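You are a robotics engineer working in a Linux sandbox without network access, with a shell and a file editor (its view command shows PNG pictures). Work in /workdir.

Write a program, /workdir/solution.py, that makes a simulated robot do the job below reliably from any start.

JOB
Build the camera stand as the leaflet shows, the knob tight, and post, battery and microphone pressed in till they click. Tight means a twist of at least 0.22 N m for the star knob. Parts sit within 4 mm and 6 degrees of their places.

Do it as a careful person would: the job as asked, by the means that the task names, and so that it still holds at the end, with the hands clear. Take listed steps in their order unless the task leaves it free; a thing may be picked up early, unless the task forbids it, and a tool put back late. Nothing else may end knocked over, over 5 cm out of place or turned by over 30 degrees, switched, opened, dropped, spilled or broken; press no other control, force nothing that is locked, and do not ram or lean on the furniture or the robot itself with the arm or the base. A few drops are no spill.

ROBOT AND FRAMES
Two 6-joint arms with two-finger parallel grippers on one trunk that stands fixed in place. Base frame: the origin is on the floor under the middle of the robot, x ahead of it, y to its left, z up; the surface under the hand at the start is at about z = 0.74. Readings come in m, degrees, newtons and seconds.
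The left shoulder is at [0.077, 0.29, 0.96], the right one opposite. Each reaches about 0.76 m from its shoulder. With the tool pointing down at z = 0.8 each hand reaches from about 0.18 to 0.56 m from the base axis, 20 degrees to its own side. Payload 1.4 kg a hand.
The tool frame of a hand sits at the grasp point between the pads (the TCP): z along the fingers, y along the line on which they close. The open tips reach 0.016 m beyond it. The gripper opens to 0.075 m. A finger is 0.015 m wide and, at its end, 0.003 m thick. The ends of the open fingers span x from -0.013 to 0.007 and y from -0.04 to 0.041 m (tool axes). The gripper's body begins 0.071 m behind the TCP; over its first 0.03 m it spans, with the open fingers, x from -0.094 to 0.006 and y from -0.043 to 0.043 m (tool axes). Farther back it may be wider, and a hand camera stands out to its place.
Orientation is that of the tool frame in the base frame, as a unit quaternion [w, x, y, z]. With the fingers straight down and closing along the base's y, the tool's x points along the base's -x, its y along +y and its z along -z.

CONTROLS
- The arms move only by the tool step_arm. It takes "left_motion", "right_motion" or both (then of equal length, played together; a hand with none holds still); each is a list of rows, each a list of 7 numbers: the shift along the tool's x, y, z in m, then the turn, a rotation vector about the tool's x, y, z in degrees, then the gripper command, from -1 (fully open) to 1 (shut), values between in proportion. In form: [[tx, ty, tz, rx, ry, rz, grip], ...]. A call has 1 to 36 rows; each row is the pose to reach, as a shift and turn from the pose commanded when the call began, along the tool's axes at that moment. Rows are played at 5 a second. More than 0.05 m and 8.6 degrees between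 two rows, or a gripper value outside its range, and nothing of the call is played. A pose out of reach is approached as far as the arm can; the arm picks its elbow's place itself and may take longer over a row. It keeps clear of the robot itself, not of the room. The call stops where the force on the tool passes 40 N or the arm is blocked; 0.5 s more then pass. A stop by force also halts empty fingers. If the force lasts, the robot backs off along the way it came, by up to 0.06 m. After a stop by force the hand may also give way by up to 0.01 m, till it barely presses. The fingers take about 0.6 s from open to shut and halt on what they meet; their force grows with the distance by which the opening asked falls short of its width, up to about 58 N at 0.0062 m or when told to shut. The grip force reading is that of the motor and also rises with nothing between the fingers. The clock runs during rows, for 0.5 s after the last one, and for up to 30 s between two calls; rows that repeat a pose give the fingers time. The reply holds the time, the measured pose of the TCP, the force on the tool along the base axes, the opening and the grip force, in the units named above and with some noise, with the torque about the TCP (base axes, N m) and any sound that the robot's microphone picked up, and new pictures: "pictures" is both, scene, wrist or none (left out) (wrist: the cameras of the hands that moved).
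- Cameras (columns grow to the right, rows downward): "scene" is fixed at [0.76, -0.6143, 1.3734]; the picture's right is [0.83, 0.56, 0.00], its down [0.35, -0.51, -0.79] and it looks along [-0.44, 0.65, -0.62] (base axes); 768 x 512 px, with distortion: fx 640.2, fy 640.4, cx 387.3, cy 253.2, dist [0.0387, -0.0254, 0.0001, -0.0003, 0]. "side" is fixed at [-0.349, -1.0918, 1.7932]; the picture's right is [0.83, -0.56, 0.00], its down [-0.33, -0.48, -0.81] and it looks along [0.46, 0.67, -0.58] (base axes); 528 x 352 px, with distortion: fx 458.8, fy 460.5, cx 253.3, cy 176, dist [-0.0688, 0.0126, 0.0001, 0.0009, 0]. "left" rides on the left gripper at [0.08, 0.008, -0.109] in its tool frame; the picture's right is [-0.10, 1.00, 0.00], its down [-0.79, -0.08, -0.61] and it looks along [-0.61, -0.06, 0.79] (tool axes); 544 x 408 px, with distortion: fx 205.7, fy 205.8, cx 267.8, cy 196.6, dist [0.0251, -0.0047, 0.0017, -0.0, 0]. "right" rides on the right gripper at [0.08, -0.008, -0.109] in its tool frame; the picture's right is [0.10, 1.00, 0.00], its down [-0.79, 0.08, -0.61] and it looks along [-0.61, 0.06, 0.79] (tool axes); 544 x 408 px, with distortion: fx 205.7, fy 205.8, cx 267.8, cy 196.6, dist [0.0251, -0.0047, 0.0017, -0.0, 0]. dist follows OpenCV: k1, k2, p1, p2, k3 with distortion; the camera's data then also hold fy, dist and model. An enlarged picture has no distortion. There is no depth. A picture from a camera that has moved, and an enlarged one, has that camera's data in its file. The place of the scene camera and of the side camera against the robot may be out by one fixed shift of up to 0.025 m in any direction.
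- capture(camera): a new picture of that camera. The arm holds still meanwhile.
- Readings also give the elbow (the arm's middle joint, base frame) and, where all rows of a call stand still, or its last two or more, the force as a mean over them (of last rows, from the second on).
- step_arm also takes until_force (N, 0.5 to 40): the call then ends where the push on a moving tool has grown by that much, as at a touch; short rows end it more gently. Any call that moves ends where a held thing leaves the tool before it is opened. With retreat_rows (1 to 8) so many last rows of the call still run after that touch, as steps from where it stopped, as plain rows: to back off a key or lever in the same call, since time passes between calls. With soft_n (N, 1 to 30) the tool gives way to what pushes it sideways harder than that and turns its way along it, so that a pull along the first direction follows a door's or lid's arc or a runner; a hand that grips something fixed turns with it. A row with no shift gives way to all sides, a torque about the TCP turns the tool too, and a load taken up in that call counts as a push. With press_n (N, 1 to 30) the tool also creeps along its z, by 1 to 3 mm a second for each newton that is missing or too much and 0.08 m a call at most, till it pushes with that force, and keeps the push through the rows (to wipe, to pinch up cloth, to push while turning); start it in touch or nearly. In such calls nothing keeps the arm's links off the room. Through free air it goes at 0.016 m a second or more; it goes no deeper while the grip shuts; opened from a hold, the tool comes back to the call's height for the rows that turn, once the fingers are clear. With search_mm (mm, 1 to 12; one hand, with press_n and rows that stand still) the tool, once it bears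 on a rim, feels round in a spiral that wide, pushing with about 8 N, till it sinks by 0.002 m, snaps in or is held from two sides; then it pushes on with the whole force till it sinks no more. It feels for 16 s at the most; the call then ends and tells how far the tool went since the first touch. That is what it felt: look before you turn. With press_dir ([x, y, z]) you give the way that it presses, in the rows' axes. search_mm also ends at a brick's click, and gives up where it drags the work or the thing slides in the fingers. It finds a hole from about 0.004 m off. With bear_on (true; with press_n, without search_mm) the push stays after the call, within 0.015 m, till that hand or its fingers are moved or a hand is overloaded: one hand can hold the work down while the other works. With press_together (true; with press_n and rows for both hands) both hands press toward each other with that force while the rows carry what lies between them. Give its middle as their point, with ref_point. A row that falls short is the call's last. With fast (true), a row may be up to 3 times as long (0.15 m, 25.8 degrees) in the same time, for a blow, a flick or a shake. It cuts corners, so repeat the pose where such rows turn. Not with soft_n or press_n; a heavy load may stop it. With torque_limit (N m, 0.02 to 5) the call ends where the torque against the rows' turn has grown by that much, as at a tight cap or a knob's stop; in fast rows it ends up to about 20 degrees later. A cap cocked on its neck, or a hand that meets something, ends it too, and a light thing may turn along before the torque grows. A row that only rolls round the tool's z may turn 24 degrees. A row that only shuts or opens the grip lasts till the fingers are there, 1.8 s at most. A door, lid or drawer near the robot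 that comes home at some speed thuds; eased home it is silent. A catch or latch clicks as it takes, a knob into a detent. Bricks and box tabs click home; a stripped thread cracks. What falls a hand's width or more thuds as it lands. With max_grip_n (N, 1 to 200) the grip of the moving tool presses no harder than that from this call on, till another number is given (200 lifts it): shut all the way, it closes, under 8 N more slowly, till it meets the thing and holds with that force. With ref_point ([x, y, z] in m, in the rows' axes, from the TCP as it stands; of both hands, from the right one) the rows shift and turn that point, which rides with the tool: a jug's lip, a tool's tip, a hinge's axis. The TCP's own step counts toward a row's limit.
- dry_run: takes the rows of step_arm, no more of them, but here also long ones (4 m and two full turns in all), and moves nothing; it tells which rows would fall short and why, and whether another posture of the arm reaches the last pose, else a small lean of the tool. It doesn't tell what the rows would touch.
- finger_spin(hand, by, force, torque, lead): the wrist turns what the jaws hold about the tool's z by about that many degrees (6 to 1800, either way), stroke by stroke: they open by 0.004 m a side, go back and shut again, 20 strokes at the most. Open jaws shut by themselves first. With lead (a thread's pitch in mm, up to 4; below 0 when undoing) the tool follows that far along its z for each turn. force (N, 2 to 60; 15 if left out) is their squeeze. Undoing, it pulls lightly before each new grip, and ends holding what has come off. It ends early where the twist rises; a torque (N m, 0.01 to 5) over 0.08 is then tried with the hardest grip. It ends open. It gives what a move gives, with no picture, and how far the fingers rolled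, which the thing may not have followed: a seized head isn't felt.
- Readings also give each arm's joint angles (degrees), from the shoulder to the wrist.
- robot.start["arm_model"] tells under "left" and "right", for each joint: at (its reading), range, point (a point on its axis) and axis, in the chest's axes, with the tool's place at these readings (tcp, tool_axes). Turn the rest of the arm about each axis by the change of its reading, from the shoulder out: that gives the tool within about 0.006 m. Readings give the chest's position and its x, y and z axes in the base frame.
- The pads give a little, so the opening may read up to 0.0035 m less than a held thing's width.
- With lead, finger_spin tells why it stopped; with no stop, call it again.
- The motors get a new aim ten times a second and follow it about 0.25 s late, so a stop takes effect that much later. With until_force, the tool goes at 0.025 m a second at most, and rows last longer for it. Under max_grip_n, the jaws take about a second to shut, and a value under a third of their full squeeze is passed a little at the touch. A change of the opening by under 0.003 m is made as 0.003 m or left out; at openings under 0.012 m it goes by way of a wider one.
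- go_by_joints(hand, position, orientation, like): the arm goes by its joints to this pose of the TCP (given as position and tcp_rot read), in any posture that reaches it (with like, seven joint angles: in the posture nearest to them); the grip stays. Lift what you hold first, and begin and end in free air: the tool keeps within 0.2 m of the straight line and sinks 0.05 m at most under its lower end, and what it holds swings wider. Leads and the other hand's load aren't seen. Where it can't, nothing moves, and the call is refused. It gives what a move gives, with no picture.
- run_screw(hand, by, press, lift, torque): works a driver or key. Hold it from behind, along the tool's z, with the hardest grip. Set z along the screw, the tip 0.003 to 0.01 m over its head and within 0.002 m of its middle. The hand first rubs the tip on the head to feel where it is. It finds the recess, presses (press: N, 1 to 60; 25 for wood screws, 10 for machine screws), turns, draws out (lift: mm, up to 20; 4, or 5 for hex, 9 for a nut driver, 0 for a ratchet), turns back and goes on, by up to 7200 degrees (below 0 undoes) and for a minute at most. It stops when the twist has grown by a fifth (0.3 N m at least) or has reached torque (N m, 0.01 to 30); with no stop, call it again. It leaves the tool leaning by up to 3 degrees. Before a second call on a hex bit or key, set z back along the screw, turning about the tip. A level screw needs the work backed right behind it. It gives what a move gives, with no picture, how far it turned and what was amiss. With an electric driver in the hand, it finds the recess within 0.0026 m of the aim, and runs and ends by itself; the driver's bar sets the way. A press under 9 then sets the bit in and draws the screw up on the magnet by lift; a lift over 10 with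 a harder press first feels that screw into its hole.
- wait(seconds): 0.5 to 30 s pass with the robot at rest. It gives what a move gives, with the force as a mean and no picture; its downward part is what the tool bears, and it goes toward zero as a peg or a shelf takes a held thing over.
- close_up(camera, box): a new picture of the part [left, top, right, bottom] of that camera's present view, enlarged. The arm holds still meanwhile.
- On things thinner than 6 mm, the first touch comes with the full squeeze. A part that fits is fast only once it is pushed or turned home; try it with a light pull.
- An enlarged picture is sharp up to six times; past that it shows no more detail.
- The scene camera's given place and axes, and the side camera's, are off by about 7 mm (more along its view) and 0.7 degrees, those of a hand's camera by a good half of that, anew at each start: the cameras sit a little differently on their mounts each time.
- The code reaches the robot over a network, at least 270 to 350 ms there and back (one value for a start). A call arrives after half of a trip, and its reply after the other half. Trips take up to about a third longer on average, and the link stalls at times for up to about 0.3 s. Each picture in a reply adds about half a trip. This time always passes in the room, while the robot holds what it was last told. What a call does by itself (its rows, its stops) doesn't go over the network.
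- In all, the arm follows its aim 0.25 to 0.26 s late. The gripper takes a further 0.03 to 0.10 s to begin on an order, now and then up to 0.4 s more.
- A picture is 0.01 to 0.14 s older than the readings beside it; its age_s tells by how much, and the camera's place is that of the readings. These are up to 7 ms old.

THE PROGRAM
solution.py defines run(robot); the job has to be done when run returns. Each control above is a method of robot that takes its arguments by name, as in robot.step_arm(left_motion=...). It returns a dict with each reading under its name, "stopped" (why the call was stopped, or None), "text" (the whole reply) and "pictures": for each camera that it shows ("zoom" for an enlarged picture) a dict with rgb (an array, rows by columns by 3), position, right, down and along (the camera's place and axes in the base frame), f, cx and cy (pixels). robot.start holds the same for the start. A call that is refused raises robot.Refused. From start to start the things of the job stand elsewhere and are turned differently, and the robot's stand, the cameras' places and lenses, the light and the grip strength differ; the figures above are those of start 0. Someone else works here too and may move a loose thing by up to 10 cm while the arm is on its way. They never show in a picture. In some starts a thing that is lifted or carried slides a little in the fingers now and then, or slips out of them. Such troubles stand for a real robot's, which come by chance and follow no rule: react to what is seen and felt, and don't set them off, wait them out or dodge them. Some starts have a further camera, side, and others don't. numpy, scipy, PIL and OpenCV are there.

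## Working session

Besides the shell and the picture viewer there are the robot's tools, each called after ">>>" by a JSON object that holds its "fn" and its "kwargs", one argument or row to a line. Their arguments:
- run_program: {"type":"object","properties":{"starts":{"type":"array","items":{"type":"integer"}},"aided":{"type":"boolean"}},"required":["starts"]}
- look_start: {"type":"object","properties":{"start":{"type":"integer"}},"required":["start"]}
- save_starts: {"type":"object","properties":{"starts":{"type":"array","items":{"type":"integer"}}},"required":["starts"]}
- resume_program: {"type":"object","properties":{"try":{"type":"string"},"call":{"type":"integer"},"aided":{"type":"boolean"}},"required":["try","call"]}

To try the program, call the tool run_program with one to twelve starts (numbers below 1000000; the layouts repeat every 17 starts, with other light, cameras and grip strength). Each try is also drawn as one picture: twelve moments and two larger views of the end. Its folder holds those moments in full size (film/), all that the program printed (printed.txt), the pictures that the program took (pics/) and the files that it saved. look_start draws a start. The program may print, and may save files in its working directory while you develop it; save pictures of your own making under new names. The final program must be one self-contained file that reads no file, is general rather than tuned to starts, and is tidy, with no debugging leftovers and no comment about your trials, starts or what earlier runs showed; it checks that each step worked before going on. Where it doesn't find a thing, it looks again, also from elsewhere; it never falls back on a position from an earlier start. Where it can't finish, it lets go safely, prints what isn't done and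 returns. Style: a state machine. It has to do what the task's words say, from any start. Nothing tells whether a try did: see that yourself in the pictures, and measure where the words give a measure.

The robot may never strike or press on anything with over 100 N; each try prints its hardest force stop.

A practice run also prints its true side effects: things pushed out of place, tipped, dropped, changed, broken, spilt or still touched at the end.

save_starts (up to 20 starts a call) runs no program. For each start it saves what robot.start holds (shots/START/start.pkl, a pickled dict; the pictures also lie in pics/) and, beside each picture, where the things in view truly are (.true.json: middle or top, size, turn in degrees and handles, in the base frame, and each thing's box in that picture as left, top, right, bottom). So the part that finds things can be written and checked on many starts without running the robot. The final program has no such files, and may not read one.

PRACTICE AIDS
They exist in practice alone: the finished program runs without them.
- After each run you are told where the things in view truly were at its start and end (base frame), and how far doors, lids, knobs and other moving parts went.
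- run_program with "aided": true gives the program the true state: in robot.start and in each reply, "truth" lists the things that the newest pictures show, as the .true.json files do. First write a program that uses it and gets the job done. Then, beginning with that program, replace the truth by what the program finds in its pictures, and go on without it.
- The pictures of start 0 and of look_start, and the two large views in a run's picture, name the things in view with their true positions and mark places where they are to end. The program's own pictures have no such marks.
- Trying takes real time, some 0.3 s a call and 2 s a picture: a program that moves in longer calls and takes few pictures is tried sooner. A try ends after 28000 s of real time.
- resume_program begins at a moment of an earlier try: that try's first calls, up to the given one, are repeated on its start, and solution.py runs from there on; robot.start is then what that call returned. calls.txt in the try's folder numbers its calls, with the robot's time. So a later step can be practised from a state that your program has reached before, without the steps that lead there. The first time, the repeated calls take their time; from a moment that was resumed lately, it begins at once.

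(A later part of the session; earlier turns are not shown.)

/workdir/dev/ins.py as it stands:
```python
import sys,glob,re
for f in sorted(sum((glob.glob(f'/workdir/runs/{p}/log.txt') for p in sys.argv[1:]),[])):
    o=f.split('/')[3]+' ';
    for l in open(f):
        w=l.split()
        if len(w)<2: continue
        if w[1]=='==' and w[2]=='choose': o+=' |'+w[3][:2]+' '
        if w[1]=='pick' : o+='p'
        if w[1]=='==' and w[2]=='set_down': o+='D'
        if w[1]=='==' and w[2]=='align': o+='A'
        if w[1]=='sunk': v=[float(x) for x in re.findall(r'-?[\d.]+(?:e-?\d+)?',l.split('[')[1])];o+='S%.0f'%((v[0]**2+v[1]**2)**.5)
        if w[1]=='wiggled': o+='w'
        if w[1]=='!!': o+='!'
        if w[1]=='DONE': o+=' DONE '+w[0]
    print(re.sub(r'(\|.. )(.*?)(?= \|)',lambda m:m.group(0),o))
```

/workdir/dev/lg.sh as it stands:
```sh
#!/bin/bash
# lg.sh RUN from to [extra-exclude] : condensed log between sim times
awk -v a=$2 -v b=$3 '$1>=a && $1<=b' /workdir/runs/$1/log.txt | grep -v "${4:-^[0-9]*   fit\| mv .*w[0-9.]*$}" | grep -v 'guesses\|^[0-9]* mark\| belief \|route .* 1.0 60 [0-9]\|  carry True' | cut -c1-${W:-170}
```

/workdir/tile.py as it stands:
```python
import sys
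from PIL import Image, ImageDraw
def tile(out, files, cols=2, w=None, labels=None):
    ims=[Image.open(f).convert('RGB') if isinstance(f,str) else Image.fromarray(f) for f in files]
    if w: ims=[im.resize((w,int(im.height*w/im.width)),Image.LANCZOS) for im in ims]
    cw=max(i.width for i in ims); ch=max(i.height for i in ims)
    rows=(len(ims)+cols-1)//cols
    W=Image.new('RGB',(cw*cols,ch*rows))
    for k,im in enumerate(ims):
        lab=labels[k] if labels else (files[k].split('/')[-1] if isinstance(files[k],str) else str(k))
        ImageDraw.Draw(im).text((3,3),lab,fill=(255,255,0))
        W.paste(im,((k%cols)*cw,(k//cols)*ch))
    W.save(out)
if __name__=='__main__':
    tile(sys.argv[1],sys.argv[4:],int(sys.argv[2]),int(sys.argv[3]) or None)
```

>>> {"fn": "run_program", "kwargs": {
  "starts": [17,19,20,25,26,28,29,30]
}}

```text
start 17: the program ran to its end; ended at 1070 s after 521 calls; force stops 0; side effects: none; picture: runs/020_start17/film.png
truly, at the start (base frame, m): stand plate middle [0.41, -0.085, 0.76], turned -85.0 degrees; ring lamp middle [0.597, -0.044, 0.75], turned -113.0 degrees; square spacer middle [0.385, 0.208, 0.754], turned 133.0 degrees; camera arm middle [0.279, 0.049, 0.75], turned 87.0 degrees; video camera middle [0.366, -0.29, 0.78], turned 11.0 degrees; square post middle [0.539, 0.217, 0.838], turned -59.0 degrees; star knob middle [0.438, 0.076, 0.753], turned -103.0 degrees; camera battery middle [0.591, -0.193, 0.75], turned 155.0 degrees; microphone middle [0.255, 0.173, 0.75], turned -16.0 degrees; post block middle [0.511, 0.2, 0.757], turned -59.0 degrees; swap box lid flap middle [0.44, -0.398, 0.741], turned to 0.0 degrees (shut 90.0, open 0.0); swap box left lid wing middle [0.324,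 -0.501, 0.741], turned to 0.0 degrees (shut 90.0, open 0.0)
truly, at the end (base frame, m): stand plate middle [0.41, -0.085, 0.76], turned -85.0 degrees; ring lamp middle [0.41, -0.08, 0.862], turned -85.0 degrees; square spacer middle [0.404, -0.01, 0.886], turned 95.0 degrees; camera arm middle [0.41, -0.073, 0.91], turned -85.0 degrees; video camera middle [0.414, -0.119, 0.922], turned -85.0 degrees; square post middle [0.404, -0.01, 0.842], turned -85.0 degrees; star knob middle [0.404, -0.01, 0.933], turned 151.0 degrees; camera battery middle [0.414, -0.119, 0.966], turned 95.0 degrees; microphone middle [0.467, -0.158, 0.802], turned -78.0 degrees; post block middle [0.511, 0.2, 0.757], turned -59.0 degrees; swap box lid flap middle [0.44, -0.398, 0.741], turned to 0.0 degrees (shut 90.0, open 0.0); swap box left lid wing middle [0.324, -0.501, 0.741], turned to 0.0 degrees (shut 90.0, open 0.0); swap box lid middle [0.44, -0.504, 0.741], turned to 0.0 degrees (shut 90.0, open 0.0)
truly, parts that move: swap box lid flap turns from 90 (shut) to 0 (open) degrees: 0 at the start, 0 to 0 on the way, 0 at the end; swap box left lid wing turns from 90 (shut) to 0 (open) degrees: 0 at the start, 0 to 0 on the way, 0 at the end; swap box lid turns from 90 (shut) to 0 (open) degrees: 0 at the start, 0 to 0 on the way, 0 at the end; swap box right lid wing turns from 90 (shut) to 0 (open) degrees: 0 at the start, 0 to 0 on the way, 0 at the end; swap box left back ear turns from 90 (shut) to 0 (open) degrees: 0 at the start, 0 to 0 on the way, 0 at the end; swap box back wall turns from 90 (shut) to 0 (open) degrees: -0 at the start, -0 to -0 on the way, -0 at the end; swap box right back ear turns from 90 (shut) to 0 (open) degrees: 0 at the start, 0 to 0 on the way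, 0 at the end

start 19: the program ran to its end; ended at 1013 s after 472 calls; force stops 0; side effects: none; picture: runs/020_start19/film.png
truly, at the start (base frame, m): stand plate middle [0.473, -0.063, 0.76], turned 87.0 degrees; ring lamp middle [0.635, -0.046, 0.75], turned 78.0 degrees; square spacer middle [0.436, 0.076, 0.754], turned -163.0 degrees; camera arm middle [0.337, -0.071, 0.75], turned -81.0 degrees; video camera middle [0.456, -0.253, 0.78], turned -174.0 degrees; square post middle [0.508, 0.164, 0.838], turned -96.0 degrees; star knob middle [0.72, 0.243, 0.753], turned 37.0 degrees; camera battery middle [0.333, 0.07, 0.75], turned -144.0 degrees; microphone middle [0.672, 0.138, 0.75], turned 176.0 degrees; post block middle [0.475, 0.167, 0.757], turned -96.0 degrees; swap box lid flap middle [0.49, -0.348, 0.741], turned to 0.0 degrees (shut 90.0, open 0.0); swap box left lid wing middle [0.374, -0.451, 0.741], turned to 0.0 degrees (shut 90.0, open 0.0); swap box lid middle [0.49, -0.454, 0.741], turned to 0.0 degrees (shut 90.0, open 0.0)
truly, at the end (base frame, m): stand plate middle [0.473, -0.063, 0.76], turned 87.0 degrees; ring lamp middle [0.472, -0.068, 0.862], turned 88.0 degrees; square spacer middle [0.468, -0.138, 0.886], turned 178.0 degrees; camera arm middle [0.471, -0.074, 0.91], turned 87.0 degrees; video camera middle [0.473, -0.028, 0.922], turned 87.0 degrees; square post middle [0.469, -0.138, 0.842], turned -92.0 degrees; star knob middle [0.469, -0.138, 0.933], turned -98.0 degrees; camera battery middle [0.473, -0.028, 0.966], turned -93.0 degrees; microphone middle [0.427, 0.018, 0.802], turned 122.0 degrees; post block middle [0.474, 0.167, 0.757], turned -95.0 degrees; swap box left lid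 wing middle [0.374, -0.451, 0.741], turned to 0.0 degrees (shut 90.0, open 0.0); swap box lid flap middle [0.49, -0.348, 0.741], turned to 0.0 degrees (shut 90.0, open 0.0); swap box lid middle [0.49, -0.454, 0.741], turned to 0.0 degrees (shut 90.0, open 0.0); swap box left back ear middle [0.364, -0.566, 0.741], turned to 0.0 degrees (shut 90.0, open 0.0)
truly, parts that move: swap box lid flap turns from 90 (shut) to 0 (open) degrees: 0 at the start, 0 to 0 on the way, 0 at the end; swap box left lid wing turns from 90 (shut) to 0 (open) degrees: 0 at the start, 0 to 0 on the way, 0 at the end; swap box lid turns from 90 (shut) to 0 (open) degrees: 0 at the start, 0 to 0 on the way, 0 at the end; swap box left back ear turns from 90 (shut) to 0 (open) degrees: 0 at the start, 0 to 0 on the way, 0 at the end; swap box right lid wing turns from 90 (shut) to 0 (open) degrees: 0 at the start, 0 to 0 on the way, 0 at the end; swap box back wall turns from 90 (shut) to 0 (open) degrees: -0 at the start, -0 to -0 on the way, -0 at the end; swap box right back ear turns from 90 (shut) to 0 (open) degrees: 0 at the start, 0 to 0 on the way, 0 at the end

start 20: the program ran to its end; ended at 1434 s after 737 calls; force stops 0; side effects: none; picture: runs/020_start20/film.png
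truly, at the start (base frame, m): stand plate middle [0.466, -0.078, 0.76], turned -89.0 degrees; ring lamp middle [0.648, -0.224, 0.75], turned -105.0 degrees; square spacer middle [0.506, 0.31, 0.754], turned -74.0 degrees; camera arm middle [0.326, -0.105, 0.75], turned -89.0 degrees; video camera middle [0.43, -0.336, 0.78], turned -89.0 degrees; square post middle [0.601, 0.118, 0.838], turned -83.0 degrees; star knob middle [0.53, 0.218, 0.753], turned 156.0 degrees; camera battery middle [0.605, 0.007, 0.75], turned -4.0 degrees; microphone middle [0.304, 0.176, 0.75], turned 156.0 degrees; post block middle [0.569, 0.114, 0.757], turned -83.0 degrees; swap box lid flap middle [0.49, -0.398, 0.741], turned to 0.0 degrees (shut 90.0, open 0.0)
truly, at the end (base frame, m): stand plate middle [0.466, -0.078, 0.76], turned -89.0 degrees; ring lamp middle [0.465, -0.073, 0.862], turned -90.0 degrees; square spacer middle [0.465, -0.003, 0.886], turned -90.0 degrees; camera arm middle [0.465, -0.066, 0.91], turned -90.0 degrees; video camera middle [0.465, -0.112, 0.922], turned -89.0 degrees; square post middle [0.465, -0.003, 0.842], turned -90.0 degrees; star knob middle [0.465, -0.003, 0.933], turned 21.0 degrees; camera battery middle [0.465, -0.112, 0.966], turned -89.0 degrees; microphone middle [0.418, -0.33, 0.75], turned 63.0 degrees; swap box lid flap middle [0.49, -0.398, 0.741], turned to 0.0 degrees (shut 90.0, open 0.0); swap box left lid wing middle [0.374, -0.501, 0.741], turned to 0.0 degrees (shut 90.0, open 0.0); post block middle [0.568, 0.114, 0.757], turned -83.0 degrees; swap box lid middle [0.49, -0.504, 0.741], turned to 0.0 degrees (shut 90.0, open 0.0)
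truly, parts that move: swap box lid flap turns from 90 (shut) to 0 (open) degrees: 0 at the start, 0 to 0 on the way, 0 at the end; swap box left lid wing turns from 90 (shut) to 0 (open) degrees: 0 at the start, 0 to 0 on the way, 0 at the end; swap box lid turns from 90 (shut) to 0 (open) degrees: 0 at the start, 0 to 0 on the way, 0 at the end; swap box right lid wing turns from 90 (shut) to 0 (open) degrees: 0 at the start, 0 to 0 on the way, 0 at the end; swap box back wall turns from 90 (shut) to 0 (open) degrees: -0 at the start, -0 to -0 on the way, -0 at the end; swap box left back ear turns from 90 (shut) to 0 (open) degrees: 0 at the start, 0 to 0 on the way, 0 at the end; swap box right back ear turns from 90 (shut) to 0 (open) degrees: 0 at the start, 0 to 0 on the way, 0 at the end
Not done: the microphone is not mounted

start 25: the program ran to its end; ended at 317 s after 310 calls; force stops 0; side effects: none; picture: runs/020_start25/film.png
truly, at the start (base frame, m): stand plate middle [0.484, -0.058, 0.76], turned -96.0 degrees; ring lamp middle [0.649, -0.117, 0.75], turned -97.0 degrees; square spacer middle [0.653, 0.065, 0.754], turned 127.0 degrees; camera arm middle [0.345, 0.01, 0.75], turned -85.0 degrees; video camera middle [0.415, -0.328, 0.78], turned 7.0 degrees; square post middle [0.612, 0.152, 0.838], turned -77.0 degrees; star knob middle [0.334, 0.239, 0.753], turned -6.0 degrees; camera battery middle [0.345, -0.15, 0.75], turned -16.0 degrees; microphone middle [0.51, 0.178, 0.75], turned 59.0 degrees; swap box lid flap middle [0.49, -0.398, 0.741], turned to 0.0 degrees (shut 90.0, open 0.0); post block middle [0.58, 0.145, 0.757], turned -77.0 degrees; swap box left lid wing middle [0.374, -0.501, 0.741],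 turned to 0.0 degrees (shut 90.0, open 0.0); swap box lid middle [0.49, -0.504, 0.741], turned to 0.0 degrees (shut 90.0, open 0.0)
truly, at the end (base frame, m): stand plate middle [0.484, -0.058, 0.76], turned -96.0 degrees; ring lamp middle [0.649, -0.117, 0.75], turned -97.0 degrees; square spacer middle [0.653, 0.065, 0.754], turned 127.0 degrees; camera arm middle [0.345, 0.01, 0.75], turned -85.0 degrees; video camera middle [0.415, -0.328, 0.78], turned 7.0 degrees; square post middle [0.612, 0.152, 0.838], turned -77.0 degrees; star knob middle [0.334, 0.239, 0.753], turned -6.0 degrees; camera battery middle [0.345, -0.15, 0.75], turned -16.0 degrees; microphone middle [0.51, 0.178, 0.75], turned 59.0 degrees; swap box lid flap middle [0.49, -0.398, 0.741], turned to 0.0 degrees (shut 90.0, open 0.0); swap box left lid wing middle [0.374, -0.501, 0.741], turned to 0.0 degrees (shut 90.0, open 0.0); post block middle [0.58, 0.145, 0.757], turned -77.0 degrees; swap box lid middle [0.49, -0.504, 0.741], turned to 0.0 degrees (shut 90.0, open 0.0)
truly, parts that move: swap box lid flap turns from 90 (shut) to 0 (open) degrees: 0 at the start, 0 to 0 on the way, 0 at the end; swap box left lid wing turns from 90 (shut) to 0 (open) degrees: 0 at the start, 0 to 0 on the way, 0 at the end; swap box lid turns from 90 (shut) to 0 (open) degrees: 0 at the start, 0 to 0 on the way, 0 at the end
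Not done: the post is not mounted, the lamp is not mounted, the spacer is not mounted, the arm is not mounted, the knob is not mounted, the camera is not mounted, the battery is not mounted, the microphone is not mounted, the knob is not tight

start 26: the program ran to its end; ended at 1072 s after 475 calls; force stops 0; side effects: none; picture: runs/020_start26/film.png
truly, at the start (base frame, m): stand plate middle [0.48, 0.025, 0.76], turned -90.0 degrees; ring lamp middle [0.641, 0.093, 0.75], turned -94.0 degrees; square spacer middle [0.539, 0.183, 0.754], turned 177.0 degrees; camera arm middle [0.339, 0.015, 0.75], turned 75.0 degrees; video camera middle [0.332, -0.136, 0.78], turned -71.0 degrees; square post middle [0.626, 0.301, 0.838], turned -68.0 degrees; star knob middle [0.32, 0.144, 0.753], turned -179.0 degrees; camera battery middle [0.38, -0.239, 0.75], turned 87.0 degrees; microphone middle [0.615, 0.252, 0.75], turned 89.0 degrees; post block middle [0.596, 0.289, 0.757], turned -68.0 degrees; swap box lid flap middle [0.49, -0.298, 0.741], turned to 0.0 degrees (shut 90.0, open 0.0); swap box left lid wing middle [0.374, -0.401, 0.741], turned to 0.0 degrees (shut 90.0, open 0.0); swap box lid middle [0.49, -0.404, 0.741], turned to 0.0 degrees (shut 90.0, open 0.0)
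truly, at the end (base frame, m): stand plate middle [0.48, 0.025, 0.76], turned -90.0 degrees; ring lamp middle [0.48, 0.03, 0.862], turned -90.0 degrees; square spacer middle [0.48, 0.1, 0.886], turned 180.0 degrees; camera arm middle [0.48, 0.036, 0.91], turned -91.0 degrees; video camera middle [0.48, -0.01, 0.922], turned -90.0 degrees; square post middle [0.48, 0.1, 0.842], turned -90.0 degrees; star knob middle [0.48, 0.1, 0.933], turned 26.0 degrees; camera battery middle [0.48, -0.011, 0.966], turned 90.0 degrees; microphone middle [0.53, -0.053, 0.802], turned -81.0 degrees; swap box left lid wing middle [0.374, -0.401, 0.741], turned to 0.0 degrees (shut 90.0, open 0.0); swap box lid flap middle [0.49, -0.298, 0.741], turned to 0.0 degrees (shut 90.0, open 0.0); swap box lid middle [0.49, -0.404, 0.741], turned to 0.0 degrees (shut 90.0, open 0.0); swap box left back ear middle [0.364, -0.516, 0.741], turned to 0.0 degrees (shut 90.0, open 0.0); post block middle [0.595, 0.289, 0.757], turned -69.0 degrees; swap box back wall middle [0.49, -0.515, 0.741], turned to -0.0 degrees (shut 90.0, open 0.0)
truly, parts that move: swap box lid flap turns from 90 (shut) to 0 (open) degrees: 0 at the start, 0 to 0 on the way, 0 at the end; swap box left lid wing turns from 90 (shut) to 0 (open) degrees: 0 at the start, 0 to 0 on the way, 0 at the end; swap box lid turns from 90 (shut) to 0 (open) degrees: 0 at the start, 0 to 0 on the way, 0 at the end; swap box left back ear turns from 90 (shut) to 0 (open) degrees: 0 at the start, 0 to 0 on the way, 0 at the end; swap box back wall turns from 90 (shut) to 0 (open) degrees: -0 at the start, -0 to -0 on the way, -0 at the end; swap box right lid wing turns from 90 (shut) to 0 (open) degrees: 0 at the start, 0 to 0 on the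 way, 0 at the end; swap box right back ear turns from 90 (shut) to 0 (open) degrees: 0 at the start, 0 to 0 on the way, 0 at the end

start 28: the program ran to its end; ended at 1088 s after 533 calls; force stops 0; side effects: none; picture: runs/020_start28/film.png
truly, at the start (base frame, m): stand plate middle [0.469, -0.15, 0.76], turned 95.0 degrees; ring lamp middle [0.622, -0.068, 0.75], turned -84.0 degrees; square spacer middle [0.436, 0.265, 0.754], turned 50.0 degrees; camera arm middle [0.328, -0.011, 0.75], turned 75.0 degrees; video camera middle [0.56, -0.308, 0.78], turned -46.0 degrees; square post middle [0.507, 0.107, 0.838], turned -62.0 degrees; star knob middle [0.513, 0.271, 0.753], turned -90.0 degrees; camera battery middle [0.333, -0.274, 0.75], turned 81.0 degrees; microphone middle [0.54, 0.067, 0.75], turned 125.0 degrees; post block middle [0.478, 0.092, 0.757], turned -62.0 degrees; swap box lid flap middle [0.49, -0.398, 0.741], turned to 0.0 degrees (shut 90.0, open 0.0); swap box left lid wing middle [0.374, -0.501, 0.741], turned to 0.0 degrees (shut 90.0, open 0.0)
truly, at the end (base frame, m): stand plate middle [0.469, -0.15, 0.76], turned 95.0 degrees; ring lamp middle [0.47, -0.154, 0.862], turned 95.0 degrees; square spacer middle [0.476, -0.224, 0.886], turned 5.0 degrees; camera arm middle [0.47, -0.161, 0.91], turned 95.0 degrees; video camera middle [0.467, -0.114, 0.922], turned 95.0 degrees; square post middle [0.476, -0.224, 0.842], turned -85.0 degrees; star knob middle [0.476, -0.224, 0.933], turned 148.0 degrees; camera battery middle [0.467, -0.114, 0.966], turned 94.0 degrees; microphone middle [0.412, -0.076, 0.802], turned 100.0 degrees; post block middle [0.473, 0.091, 0.757], turned -62.0 degrees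; swap box lid flap middle [0.49, -0.398, 0.741], turned to 0.0 degrees (shut 90.0, open 0.0); swap box left lid wing middle [0.374, -0.501, 0.741], turned to 0.0 degrees (shut 90.0, open 0.0); swap box lid middle [0.49, -0.504, 0.741], turned to 0.0 degrees (shut 90.0, open 0.0)
truly, parts that move: swap box lid flap turns from 90 (shut) to 0 (open) degrees: 0 at the start, 0 to 0 on the way, 0 at the end; swap box left lid wing turns from 90 (shut) to 0 (open) degrees: 0 at the start, 0 to 0 on the way, 0 at the end; swap box lid turns from 90 (shut) to 0 (open) degrees: 0 at the start, 0 to 0 on the way, 0 at the end; swap box right lid wing turns from 90 (shut) to 0 (open) degrees: 0 at the start, 0 to 0 on the way, 0 at the end; swap box back wall turns from 90 (shut) to 0 (open) degrees: -0 at the start, -0 to -0 on the way, -0 at the end; swap box left back ear turns from 90 (shut) to 0 (open) degrees: 0 at the start, 0 to 0 on the way, 0 at the end; swap box right back ear turns from 90 (shut) to 0 (open) degrees: 0 at the start, 0 to 0 on the way, 0 at the end

start 29: the program ran to its end; ended at 1098 s after 472 calls; force stops 0; side effects: none; picture: runs/020_start29/film.png
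truly, at the start (base frame, m): stand plate middle [0.483, -0.112, 0.76], turned -94.0 degrees; ring lamp middle [0.629, -0.106, 0.75], turned -85.0 degrees; square spacer middle [0.41, 0.206, 0.754], turned -160.0 degrees; camera arm middle [0.335, 0.073, 0.75], turned -75.0 degrees; video camera middle [0.349, -0.293, 0.78], turned 119.0 degrees; square post middle [0.51, 0.084, 0.838], turned -67.0 degrees; star knob middle [0.315, -0.168, 0.753], turned 88.0 degrees; camera battery middle [0.486, -0.264, 0.75], turned 110.0 degrees; microphone middle [0.546, 0.137, 0.75], turned 64.0 degrees; post block middle [0.48, 0.071, 0.757], turned -67.0 degrees; swap box lid flap middle [0.49, -0.398, 0.741], turned to 0.0 degrees (shut 90.0, open 0.0); swap box left lid wing middle [0.374, -0.501, 0.741], turned to 0.0 degrees (shut 90.0, open 0.0)
truly, at the end (base frame, m): stand plate middle [0.483, -0.112, 0.76], turned -94.0 degrees; ring lamp middle [0.484, -0.107, 0.862], turned -94.0 degrees; square spacer middle [0.489, -0.037, 0.886], turned 176.0 degrees; camera arm middle [0.484, -0.1, 0.91], turned -94.0 degrees; video camera middle [0.481, -0.147, 0.922], turned -94.0 degrees; square post middle [0.489, -0.037, 0.842], turned -4.0 degrees; star knob middle [0.489, -0.037, 0.933], turned -45.0 degrees; camera battery middle [0.481, -0.147, 0.966], turned 86.0 degrees; microphone middle [0.527, -0.193, 0.802], turned -103.0 degrees; post block middle [0.48, 0.071, 0.757], turned -67.0 degrees; swap box lid flap middle [0.491, -0.398, 0.742], turned to -0.3 degrees (shut 90.0, open 0.0); swap box left lid wing middle [0.375, -0.501, 0.742], turned to 0.0 degrees (shut 90.0, open 0.0); swap box lid middle [0.491, -0.505, 0.742], turned to 0.1 degrees (shut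 90.0, open 0.0)
truly, parts that move: swap box lid flap turns from 90 (shut) to 0 (open) degrees: 0 at the start, -0.3 to 0 on the way, -0.3 at the end; swap box left lid wing turns from 90 (shut) to 0 (open) degrees: 0 at the start, 0 to 0 on the way, 0 at the end; swap box lid turns from 90 (shut) to 0 (open) degrees: 0 at the start, 0 to 0.1 on the way, 0.1 at the end; swap box right lid wing turns from 90 (shut) to 0 (open) degrees: 0 at the start, 0 to 0 on the way, -0 at the end; swap box right back ear turns from 90 (shut) to 0 (open) degrees: 0 at the start, 0 to 0 on the way, -0 at the end; swap box back wall turns from 90 (shut) to 0 (open) degrees: -0 at the start, -0 to -0 on the way, -0 at the end; swap box left back ear turns from 90 (shut) to 0 (open) degrees: 0 at the start, 0 to 0 on the way, 0 at the end

start 30: the program ran to its end; ended at 1048 s after 499 calls; force stops 0; side effects: none; picture: runs/020_start30/film.png
truly, at the start (base frame, m): stand plate middle [0.441, -0.021, 0.76], turned -91.0 degrees; ring lamp middle [0.607, -0.011, 0.75], turned 91.0 degrees; square spacer middle [0.338, 0.148, 0.754], turned 166.0 degrees; camera arm middle [0.303, -0.089, 0.75], turned -72.0 degrees; video camera middle [0.537, -0.192, 0.78], turned -25.0 degrees; square post middle [0.619, 0.199, 0.838], turned -98.0 degrees; star knob middle [0.375, 0.221, 0.753], turned -31.0 degrees; camera battery middle [0.283, -0.213, 0.75], turned 90.0 degrees; microphone middle [0.541, 0.17, 0.75], turned 97.0 degrees; post block middle [0.587, 0.203, 0.757], turned -98.0 degrees; swap box lid flap middle [0.44, -0.348, 0.741], turned to 0.0 degrees (shut 90.0, open 0.0); swap box left lid wing middle [0.324, -0.451, 0.741], turned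 to 0.0 degrees (shut 90.0, open 0.0); swap box lid middle [0.44, -0.454, 0.741], turned to 0.0 degrees (shut 90.0, open 0.0)
truly, at the end (base frame, m): stand plate middle [0.441, -0.021, 0.76], turned -91.0 degrees; ring lamp middle [0.442, -0.016, 0.862], turned -90.0 degrees; square spacer middle [0.443, 0.054, 0.886], turned 180.0 degrees; camera arm middle [0.442, -0.009, 0.91], turned -91.0 degrees; video camera middle [0.441, -0.055, 0.922], turned -91.0 degrees; square post middle [0.443, 0.054, 0.842], turned -90.0 degrees; star knob middle [0.443, 0.054, 0.933], turned -156.0 degrees; camera battery middle [0.441, -0.056, 0.966], turned 89.0 degrees; microphone middle [0.49, -0.099, 0.802], turned -85.0 degrees; swap box lid flap middle [0.44, -0.348, 0.741], turned to 0.0 degrees (shut 90.0, open 0.0); swap box left lid wing middle [0.324, -0.451, 0.741], turned to 0.0 degrees (shut 90.0, open 0.0); swap box lid middle [0.44, -0.454, 0.741], turned to 0.0 degrees (shut 90.0, open 0.0); post block middle [0.586, 0.204, 0.757], turned -98.0 degrees; swap box left back ear middle [0.314, -0.566, 0.741], turned to 0.0 degrees (shut 90.0, open 0.0); swap box right lid wing middle [0.556, -0.451, 0.741], turned to 0.0 degrees (shut 90.0, open 0.0)
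truly, parts that move: swap box lid flap turns from 90 (shut) to 0 (open) degrees: 0 at the start, 0 to 0 on the way, 0 at the end; swap box left lid wing turns from 90 (shut) to 0 (open) degrees: 0 at the start, 0 to 0 on the way, 0 at the end; swap box lid turns from 90 (shut) to 0 (open) degrees: 0 at the start, 0 to 0 on the way, 0 at the end; swap box left back ear turns from 90 (shut) to 0 (open) degrees: 0 at the start, 0 to 0 on the way, 0 at the end; swap box right lid wing turns from 90 (shut) to 0 (open) degrees: 0 at the start, 0 to 0 on the way, 0 at the end; swap box back wall turns from 90 (shut) to 0 (open) degrees: -0 at the start, -0 to -0 on the way, -0 at the end; swap box right back ear turns from 90 (shut) to 0 (open) degrees: 0 at the start, 0 to 0 on the way, 0 at the end
```

```bash
cd /workdir/dev; python3 ins.py '020*'; grep 'MISHAP\|cpu\|gone\|improvised\|not on its' ../runs/020*/log.txt | cut -c9-140; sort -k3 -n -r /tmp/mem.txt | head -2
```

```text
020_start17  |po pAS2 |la pAS1 |sp pAS3wwAS0 |ar ppAS0 |kn pAS3wwAS4wwAS4ww |ca pAS0 |ba pAS3wwAS2wwAS2wwAS1!AS1 |mi pD |mi pAS1 DONE 1068
020_start19  |po ppAS0 |la ppAS1 |sp pAS0w |ar pAS1 |kn pppAS1 |ca ppAS1 |ba ppAS4wwAS1 |mi ppD |mi pp! |mi pAS6wwAS6wwAS3 DONE 1011
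020_start20  |po pppAS0 |la ppp! |la pp!AS4wwAS1 |sp ppAS1 |ar pAS1 |kn pAS1 |ca pAD |ca pAS1 |ba pD |ba pAS3wwAS2wwAS1AS3ww!AS1ww |mi pA!D |mi pA!D |mi pA!D |mi pA!D |mi pA!D |mi pA!D
020_start25  |po ! |po ! |po ! |po ! |po ! |po !
020_start26  |mi  |po pppAS1 |la ppAS0 |sp pAS1 |ar ppD |ar pAS0 |kn pAS3ww |ca pAAS2 |ba pAS3AS0 |mi ! |mi pD |mi ppAAS2 DONE 1069
020_start28  |po pppAS0 |la pD |la pAS0 |sp pAS2w |ar pAS1 |kn pD |kn pAS2w |ca pD |ca pAS1 |ba p! |ba pAS1 |mi ppp! |mi pD |mi pAS0 DONE 1086
020_start29  |po pAS0 |la pD |la ppp! |la pAS2 |sp ppAS2 |ar pAAS2 |kn pAS1 |ca ppAS2 |ba pAS4ww |mi pD |mi pAS1 DONE 1096
020_start30  |po pAS0 |la pD |la pAS0 |sp pAS1 |ar pAS2 |kn pAS2wwAS2wwAS2wwAS2ww!AS1 |ca ! |ca pAS1 |ba pAS0 |mi pD |mi pAS1 DONE 1047
020_start17/log.txt:25 gone camera
020_start17/log.txt:920 !! MISHAP the battery does not go in
020_start17/log.txt:1068 cpu 104 real 1778 rss 349
020_start19/log.txt:880 !! MISHAP the fingers did not close on the microphone as planned
020_start19/log.txt:1011 cpu 88 real 1606 rss 348
020_start20/log.txt:136 !! MISHAP the hand does not get to the lamp
020_start20/log.txt:163 !! MISHAP out of reach
020_start20/log.txt:1008 !! MISHAP the battery does not go in
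020_start20/log.txt:1097 !! MISHAP the microphone is not seen in the hand
020_start20/log.txt:1157 !! MISHAP the microphone is not seen in the hand
020_start20/log.txt:1216 !! MISHAP the microphone is not seen in the hand
020_start20/log.txt:1277 !! MISHAP the microphone is not seen in the hand
020_start20/log.txt:1336 !! MISHAP the microphone is not seen in the hand
020_start20/log.txt:1399 !! MISHAP the microphone is not seen in the hand
020_start20/log.txt:1433 cpu 140 real 2291 rss 355
020_start25/log.txt:30 improvised post 0
020_start25/log.txt:30 !! MISHAP no way to take the post
020_start25/log.txt:87 improvised post 0
020_start25/log.txt:87 !! MISHAP no way to take the post
020_start25/log.txt:136 improvised post 0
020_start25/log.txt:136 !! MISHAP no way to take the post
020_start25/log.txt:182 improvised post 0
020_start25/log.txt:182 !! MISHAP no way to take the post
020_start25/log.txt:230 improvised post 0
020_start25/log.txt:230 !! MISHAP no way to take the post
020_start25/log.txt:276 improvised post 0
020_start25/log.txt:276 !! MISHAP no way to take the post
020_start25/log.txt:316 cpu 153 real 668 rss 371
020_start26/log.txt:28 improvised microphone 0
020_start26/log.txt:902 improvised microphone 0
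020_start26/log.txt:902 !! MISHAP no way to take the microphone
020_start26/log.txt:1069 cpu 134 real 1647 rss 349
020_start28/log.txt:877 !! MISHAP stopped in row 6 (right hand): the held thing left the tool; the commanded pose is now the measure
020_start28/log.txt:966 !! MISHAP the hand does not get to the microphone
020_start28/log.txt:1086 cpu 105 real 1647 rss 353
020_start29/log.txt:169 !! MISHAP the hand does not get to the lamp
020_start29/log.txt:1096 cpu 92 real 1672 rss 355
020_start30/log.txt:460 !! MISHAP the knob does not go in
020_start30/log.txt:800 !! MISHAP the camera is not where it was
020_start30/log.txt:1047 cpu 105 real 1649 rss 370
Mem:            3984        2194        1681          13         341        1789
Mem:            3984        2120        1617          13         481        1863
```

```bash
cd /workdir/dev; W=260 ./lg.sh 020_start25 0 31 | head -40; grep -m1 belief ../runs/020_start25/log.txt; ls ../runs/020_start25/st | tr '\n' ' '
```

```text
0 == survey None call 0
0 fingers left 0.8
0 fingers right 0.79
30 fingers left 0.93
30 fingers right 0.9
30 == next_step None call 68
30 == look_ahead post call 69
30 plan lamp 1 False ('right', 9.59, 0.018, [89.0, -30.0, 19.0], 'skew', 0, 'tilt', 30, [0.63, -0.17])
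30 plan spacer 2 False ('left', 3.09, 0.028, [0.0, 7.0, 24.0], 'skew', 10, 'tilt', 45, None)
30 plan arm 3 False ('right', 2.01, 0.03, [7.0, 0.0, 24.0], 'skew', 0, 'tilt', 37, None)
30 plan knob 4 False ('left', 0.92, 0.0385, [-3.0, 4.0, 26.0], 'skew', 0, 'tilt', 30, None)
30 plan camera 5 False ('right', 0.99, 0.056, [0.0, -4.0, 62.0], 'skew', 0, 'tilt', 23, None)
30 plan battery 6 False ('right', 1.55, 0.042, [0.0, 5.0, 29.0], 'skew', 0, 'tilt', 23, None)
30 plan microphone 7 False ('right', 3.66, 0.016, [9.0, -2.0, 59.0], 'skew', 0, 'tilt', 50, None)
30 == choose post call 69
30 plan post 0 False None
30 improvised post 0
30 !! MISHAP no way to take the post
30 == recover post call 69
30 belief plate [491.0, -58.0, 760.0] -96 block [398.0, -434.0, 757.0] -159 post [708.0, 479.0, 758.0] -105 lamp [656.0, -118.0, 750.0] -97 spacer [661.0, 63.0, 754.0] 37 arm [353.0, 12.0, 750.0] -85 knob [343.0, 240.0, 753.0] 53 camera [420.0, -327.0, 780.0] 7 battery [352.0, -147.0, 750.0] 163 microphone [520.0, 182.0, 751.0] -5
117.pkl 120.pkl 164.pkl 167.pkl 211.pkl 214.pkl 259.pkl 262.pkl 307.pkl 69.pkl 72.pkl 
```

```bash
cd /workdir/dev; W=170 ./lg.sh 020_start20 1040 1130 ' mv .*w[0-9.]*$' | head -70
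```

```text
1040 wiggled [-0.32 -1.23  4.11] [0.51 0.39 1.06]
1040   fit 227 right battery OK  s0.79 n81 seen0.56 sur0.7 tint0.76 c0.00 [-0.   0.   0.1] [ 0. -0. -0.] 
1040   fit 227 right camera OK  s0.66 n144 seen0.36 sur1.0 tint1.00 c0.00 [-0.1  0.6  0.4] [ 0.1 -0.   0.1] 
1040   fit 228 scene battery OK  s0.53 n69 seen0.39 sur1.7 tint0.98 c0.00 [-0.1  0.1  0.4] [-0.   0.1  0. ] 
1040   shifted camera plate
1040   fit 228 scene camera OK  s0.53 n213 seen0.46 sur0.5 tint0.99 c0.00 [-0.1  0.3  0. ] [-0.  -0.  -1.5] 
1040 misplaced [ 0.56 -1.18  4.09] [0.22 0.18 1.38] sigma [0.22 0.12 0.15] [True, True] [True, True]
1040 == press battery call 477
1046 push 19 [ 1.   -1.12  3.98] [ 0.13 -0.17  1.26] 
1052     mv r 22 [ 463.9 -114.4  986. ] lead [-0.04  0.27 -0.05  0.52 -0.08 -0.11] F [ 1.  -0.2  1.2] w40.8 heard: snap
1052 push 23 [ 0.98 -1.18  1.54] [-0.09 -0.35  1.28] heard: snap
1052 == release battery call 479
1057   fit 229 right battery OK  s0.87 n112 seen0.77 sur1.6 tint0.80 c0.00 [ 0.6  0.8 -0.3] [0.3 3.1 0.4] 
1057   fit 229 right camera OK  s0.60 n175 seen0.44 sur2.5 tint0.75 c0.00 [-0.5 -0.4  0.1] [-0.1  0.   0.8] 
1057   fit 230 scene battery OK  s0.56 n119 seen0.67 sur2.1 tint0.87 c0.00 [-0.7  0.   0.3] [-0.2  0.6  0. ] 
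1057   fit 230 scene camera OK  s0.51 n211 seen0.45 sur1.0 tint0.96 c0.00 [ 0.   0.1 -0. ] [-0.  -0.  -0.2] 
1057 == check_seat battery call 484
1057 seated battery [ 0.24 -1.6   2.14] [-3.47 -0.2   0.92]
1057 == next_step battery call 484
1057   fit 231 scene plate OK  s0.66 n572 seen0.70 sur1.2 tint0.62 c0.00 [-0.3  0.   0. ] [0.  0.  0.2] 
1057   fit 231 scene block OK  s0.80 n139 seen0.44 sur0.2 tint0.96 c0.00 [ 0. -0. -0.] [-0.  0. -0.] 
1057 == look_ahead microphone call 485
1057 == choose microphone call 485
1057 plan microphone 0 False ('right', 2.54, 0.016, [7.0, -0.0, 49.0], 'skew', 0, 'tilt', 48, None)
1057 == approach microphone call 485
1067   fit 232 right microphone OK  s0.76 n73 seen1.00 sur0.9 tint1.00 c0.00 [-0.   0.3  1.3] [ 0.1 -0.   0. ] 
1067   fit 233 left microphone OK  s0.68 n120 seen0.62 sur0.6 tint1.00 c0.00 [ 0.2 -0.9  0.2] [-0.1 -0.  -0.2] 
1071   fit 234 right microphone OK  s0.73 n38 seen1.00 sur0.6 tint0.99 c0.00 [-0.3 -0.2  0.3] [-0.  0.  0.] 
1076   fit 235 left microphone OK  s0.93 n35 seen0.18 sur0.4 tint1.00 c0.00 [-0.  -0.1 -0.2] [-0.  0. -0.] 
1076 pick miss [-1.5  -0.16 -0.28] [ 0.1  -0.16  0.02]
1076 == grasp microphone call 495
1078 grasped 0.0146 0.016
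1080 == carry microphone call 497
1080   fit 236 left microphone OK  s0.88 n27 seen0.14 sur0.5 tint0.78 c0.00 [-0.3 -0.7 -0.3] [-0.  -0.   0.5] 
1080 plan microphone 0 False ('right', 1.17, 0.016, [8.0, -0.0, 48.0], 'skew', 0, 'tilt', 48, None)
1097   fit 237 right plate OK  s0.76 n173 seen0.26 sur2.1 tint1.00 c0.00 [-1.9 -1.3  0.5] [-0.1  0.2  0.4] 
1097 == align microphone call 503
1097   fit 238 right plate OK  s0.87 n87 seen0.13 sur2.8 tint1.00 c0.00 [-0.1 -0.8  0.6] [-0.  -0.1  0.2] 
1097   fit 239 left microphone BAD s0.79 n31 seen0.18 sur0.8 tint0.16 c1.00 [ 0.2 -0.8  0.8] [-0.   0.  -0.1] 
1097   fit 239 left plate OK  s0.79 n159 seen0.19 sur1.2 tint0.93 c0.00 [ 0.3 -0.2  0.5] [-0.1  0.1  0.1] 
1097   fit 240 left microphone BAD s0.79 n34 seen0.20 sur0.9 tint0.15 c1.00 [ 0.2 -1.3  0.2] [ 0.2  0.3 -0. ] 
1097 !! MISHAP the microphone is not seen in the hand
1097 == recover microphone call 507
1104 == carry microphone call 509
1104   fit 241 left microphone BAD s0.73 n32 seen0.18 sur1.0 tint0.15 c1.00 [ 0.1 -1.4 -0. ] [ 0.2  0.4 -0. ] 
1104   fit 242 left microphone BAD s0.71 n32 seen0.18 sur1.2 tint0.15 c1.00 [ 0.1 -1.5 -0. ] [ 0.1  0.4 -0. ] 
1104 plan microphone 0 True ('right', 5.69, 0.016, [9.0, -0.0, 48.0], 'skew', 0, 'tilt', 37, [0.47, -0.33])
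1116   fit 243 right plate OK  s0.56 n336 seen0.43 sur1.1 tint0.84 c0.00 [ 0.8 -0.9 -0.8] [-0.   0.2 -0.2] 
1116   fit 243 right block OK  s0.75 n115 seen0.37 sur1.1 tint1.00 c0.00 [-0.2  0.4  0.7] [0.  0.  0.1] 
1116 == set_down microphone call 515
1116   fit 244 scene microphone BAD s0.92 n48 seen0.27 sur1.6 tint0.09 c1.00 [-1.   0.4  0.6] [ 0.5 -0.8 -0.5] 
1116   fit 245 left microphone OK  s0.75 n140 seen0.80 sur1.4 tint0.70 c1.00 [-1.8 -0.5 -0.4] [-0.2 -0.7 -0.1] 
1116   fit 246 side microphone BAD s0.74 n89 seen0.49 sur1.3 tint0.23 c1.00 [ 1.5 -2.8  2.6] [-0.1  0.2  0.2] 
1128   fit 247 right microphone OK  s0.81 n78 seen1.00 sur1.1 tint0.96 c0.00 [-0.6  1.6  0.7] [-0.1  0.5 -0. ] 
1128   fit 248 scene microphone OK  s0.74 n158 seen0.88 sur1.3 tint0.60 c1.00 [1.  0.7 0.5] [-0.1 -0.1 -0.1] 
1128 == next_step microphone call 525
1128   fit 249 scene plate OK  s0.69 n511 seen0.63 sur0.7 tint0.64 c0.00 [-0.2  0.1  0. ] [0.  0.  0.1] 
1128   fit 249 scene block OK  s0.80 n139 seen0.44 sur0.5 tint0.99 c0.00 [0.  0.  0.1] [-0. -0.  0.] 
1128 == look_ahead microphone call 526
1128 == choose microphone call 526
1128 plan microphone 0 False ('right', 2.25, 0.016, [7.0, -0.0, 49.0], 'skew', 0, 'tilt', 48, None)
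1128 == approach microphone call 526
```

```bash
cd /workdir/dev; grep -n 'block\|post' ../runs/020_start25/log.txt | head -50 | cut -c1-200; cd ..; python3 tile.py view/v.png 3 520 runs/020_start20/ov/{236,238,239,244}.jpg runs/020_start25/ov/00{3,4}.jpg
```

```text
18:0 guesses scene block [(0.21, [429.0, -370.0]), (0.21, [546.0, -394.0]), (0.19, [426.0, -334.0]), (0.17, [519.0, -394.0])]
19:0   fit 1 scene block BAD s0.26 n208 seen0.69 sur1.3 tint0.44 c0.00 [ 2.  -7.8 -0. ] [ 0.  -0.   2.3] judge
20:0   fit 1 scene block BAD s0.12 n193 seen0.64 sur1.0 tint0.76 c0.00 [-3.3 -2.8  0. ] [-0.   0.   5.3] judge
21:0   fit 1 scene block BAD s0.25 n300 seen1.00 sur2.2 tint0.12 c0.00 [-3.7 12.1  0.2] [-0.1  0.  -5.9] judge
22:0   fit 1 scene block BAD s0.15 n186 seen0.62 sur0.8 tint0.75 c0.00 [-5.8 -2.6 -0. ] [-0.   0.  -0.7] judge
23:0   fit 1 scene block BAD s0.25 n249 seen0.78 sur1.2 tint0.18 c0.00 [0.1 7.3 0. ] [ 0.1 -0.  -0.9] judge
24:0   fit 1 scene block BAD s0.08 n224 seen0.70 sur1.0 tint0.42 c0.00 [-0.5 -3.5  0.1] [ 0. -0.  5.] judge
25:0   fit 1 scene block BAD s0.25 n318 seen1.00 sur2.1 tint0.09 c0.00 [-4.3  7.8 -0. ] [ 0.  -0.1 -9.7] judge
26:0   fit 1 scene block BAD s0.11 n219 seen0.69 sur0.8 tint0.41 c0.00 [-5.5 -3.2  0. ] [-0.   0.1 -0.4] judge
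27:0   fit 6 scene block BAD s0.23 n211 seen0.70 sur1.5 tint0.41 c0.00 [ 0.8 -7.6 -0.5] [-0.2 -0.2  0.9] judge
28:0   fit 7 scene block BAD s0.14 n195 seen0.65 sur1.1 tint0.77 c0.00 [-3.7 -3.1 -0. ] [0.  0.  5.2] judge
29:0 guesses left block [(0.17, [392.0, -428.0]), (0.16, [421.0, -421.0]), (0.15, [389.0, -406.0]), (0.15, [659.0, 162.0])]
30:0   fit 4 left block BAD s0.29 n142 seen0.57 sur1.0 tint0.89 c0.00 [ 3.4 -3.6  1. ] [-0.1  0.1  3.4] judge
31:0   fit 4 left block BAD s0.33 n228 seen0.78 sur1.2 tint0.53 c0.00 [ 4.6  3.  -1.1] [ 0.1 -0.2 -5. ] judge
32:0   fit 4 left block BAD s0.20 n168 seen0.68 sur1.4 tint0.79 c0.00 [-3.5  0.5  0.3] [-0.   0.1  8. ] judge
33:0   fit 4 left block BAD s0.35 n313 seen1.00 sur3.9 tint0.79 c0.00 [-23.9  -7.8  -9.3] [-0.9  1.   1.1] judge
34:0   fit 4 left block BAD s0.36 n271 seen0.92 sur3.1 tint0.25 c0.00 [10.1 16.7 -5.9] [ 0.9 -0.2  5. ] judge
35:0   fit 4 left block BAD s0.36 n275 seen0.88 sur1.9 tint0.19 c0.00 [ 3.4 10.1 -3.6] [ 0.4 -0.2 -1.6] judge
36:0   fit 4 left block BAD s0.25 n150 seen0.68 sur2.5 tint0.67 c0.00 [  0.9 -11.6   3.7] [-0.5  0.3  8.7] judge
37:0   fit 4 left block BAD s0.40 n295 seen1.00 sur3.7 tint0.94 c0.00 [-22.1  -7.2  -9. ] [-0.9  0.9  0.1] judge
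38:0   fit 8 left block OK  s0.46 n183 seen0.59 sur1.6 tint0.86 c0.00 [ 4.8 -2.9  1.8] [-0.1  0.7  3.9] judge
39:0   fit 1 scene block BAD s0.03 n67 seen0.22 sur0.4 tint0.07 c0.00 [-1.6 -0.1  0. ] [-0.  -0.  -0.3] 
40:0   fit 3 right block BAD s0.07 n250 seen1.00 sur0.8 tint0.91 c0.00 [0.4 1.  4. ] [-0.5  0.5  0. ] 
41:0   fit 4 left block BAD s0.27 n144 seen0.58 sur0.8 tint0.89 c0.00 [ 0.2 -0.7 -0.5] [ 0.  -0.1 -0. ] 
42:0   fit 5 side block BAD s0.12 n301 seen1.00 sur0.8 tint0.82 c0.00 [-2.6  2.1  1.1] [-0.1 -0.  -0.2] 
43:0   fit 9 scene post BAD s0.13 n234 seen0.61 sur2.2 tint0.75 c0.00 [5.9 0.7 0.2] [-0.3  4.3  4.5] 
44:0   fit 10 scene post BAD s0.17 n321 seen0.83 sur3.0 tint1.00 c0.00 [ -8.1 -10.1  -0.8] [ 4.5 -1.2  3.1] 
45:0   fit 11 right post BAD s0.06 n128 seen0.39 sur2.2 tint0.00 c0.00 [-15.3  -1.5   1.1] [ 0.8 -2.3 -2.5] 
46:0   fit 12 right post BAD s0.04 n284 seen0.73 sur1.6 tint0.01 c0.00 [-1.6 -0.8 -5.5] [ 2.3 -2.2 -2.1] 
47:0   fit 13 side post BAD s0.06 n343 seen0.90 sur2.2 tint0.87 c0.00 [-7.3  1.2  6.5] [-2.1 -2.9  6.4] 
48:0   fit 14 side post BAD s0.04 n324 seen0.85 sur1.0 tint0.79 c0.00 [3.6 2.4 0.9] [-1.8  0.7  0.5] 
90:30   fit 26 scene block BAD s0.04 n66 seen0.22 sur0.9 tint0.10 c0.00 [-1.6 -2.  -0.1] [-0.  -0.  -0.3] 
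92:30   fit 27 right block BAD s0.07 n318 seen1.00 sur2.7 tint0.89 c0.00 [7.3 3.8 3.4] [-0.5 -0.1  1.2] 
94:30   fit 28 left block BAD s0.08 n210 seen0.67 sur1.2 tint0.95 c0.00 [ 2.1 -0.3  2.1] [-0.3  0.2  0.3] 
96:30   fit 29 side block BAD s0.13 n301 seen1.00 sur0.9 tint0.82 c0.00 [-3.4  2.4 -0.7] [ 0.  -0.  -0.4] 
99:30   fit 30 scene post BAD s0.14 n234 seen0.61 sur2.4 tint0.75 c0.00 [ 7.1  1.1 -0.3] [-1.   4.7  4.6] 
100:30   fit 31 scene post BAD s0.17 n321 seen0.83 sur2.7 tint1.00 c0.00 [-6.7 -9.2 -0.7] [ 4.1 -1.1 -0.5] 
101:30   fit 32 left post BAD s0.09 n234 seen0.85 sur2.0 tint0.79 c0.00 [-1.  -0.6 -5.8] [ 0.2  0.5 -2.2] 
102:30   fit 33 left post BAD s0.07 n326 seen0.84 sur2.7 tint0.74 c0.00 [ 3.6  3.5 -5. ] [-0.7  1.  -8.2] 
103:30   fit 34 right post BAD s0.05 n329 seen0.85 sur1.4 tint0.65 c0.00 [ 4.5  2.6 -1.2] [-1.8  1.6  3.9] 
104:30   fit 35 right post BAD s0.06 n331 seen0.86 sur1.6 tint0.50 c0.00 [ 7.7 -2.9  1.7] [0.7 2.5 0.4] 
105:30   fit 36 side post BAD s0.05 n333 seen0.87 sur1.9 tint0.87 c0.00 [-6.8 -1.3  2.5] [-0.2 -4.1  0.1] 
106:30   fit 37 side post BAD s0.04 n326 seen0.85 sur1.1 tint0.77 c0.00 [2.5 3.1 0.3] [-2.1  1.4 -0.6] 
108:30   fit 38 scene block BAD s0.03 n66 seen0.22 sur0.2 tint0.09 c0.00 [-0.4 -0.2 -0. ] [ 0.  -0.  -0.1] 
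109:30   fit 39 scene post BAD s0.13 n236 seen0.61 sur2.6 tint0.73 c0.00 [ 7.2  1.2 -0.4] [-0.   4.4  9. ] 
110:30   fit 40 scene post BAD s0.17 n321 seen0.83 sur2.8 tint1.00 c0.00 [-6.8 -9.  -1.1] [ 4.3 -1.1  1.3] 
111:30   fit 41 scene post BAD s0.14 n237 seen0.62 sur2.3 tint0.76 c0.00 [7.3 1.7 0.3] [-0.3  4.4  5.3] 
112:30   fit 42 scene post BAD s0.17 n321 seen0.83 sur2.8 tint1.00 c0.00 [-7.  -9.5 -1.1] [ 3.8 -1.   2.8] 
113:30   fit 43 scene post BAD s0.13 n236 seen0.61 sur2.5 tint0.75 c0.00 [ 7.2  1.6 -0.4] [-0.5  4.8  6.5] 
114:30   fit 44 scene post BAD s0.16 n321 seen0.83 sur2.7 tint1.00 c0.00 [-6.9 -9.5 -0.8] [ 4.  -1.1  0.9] 
```

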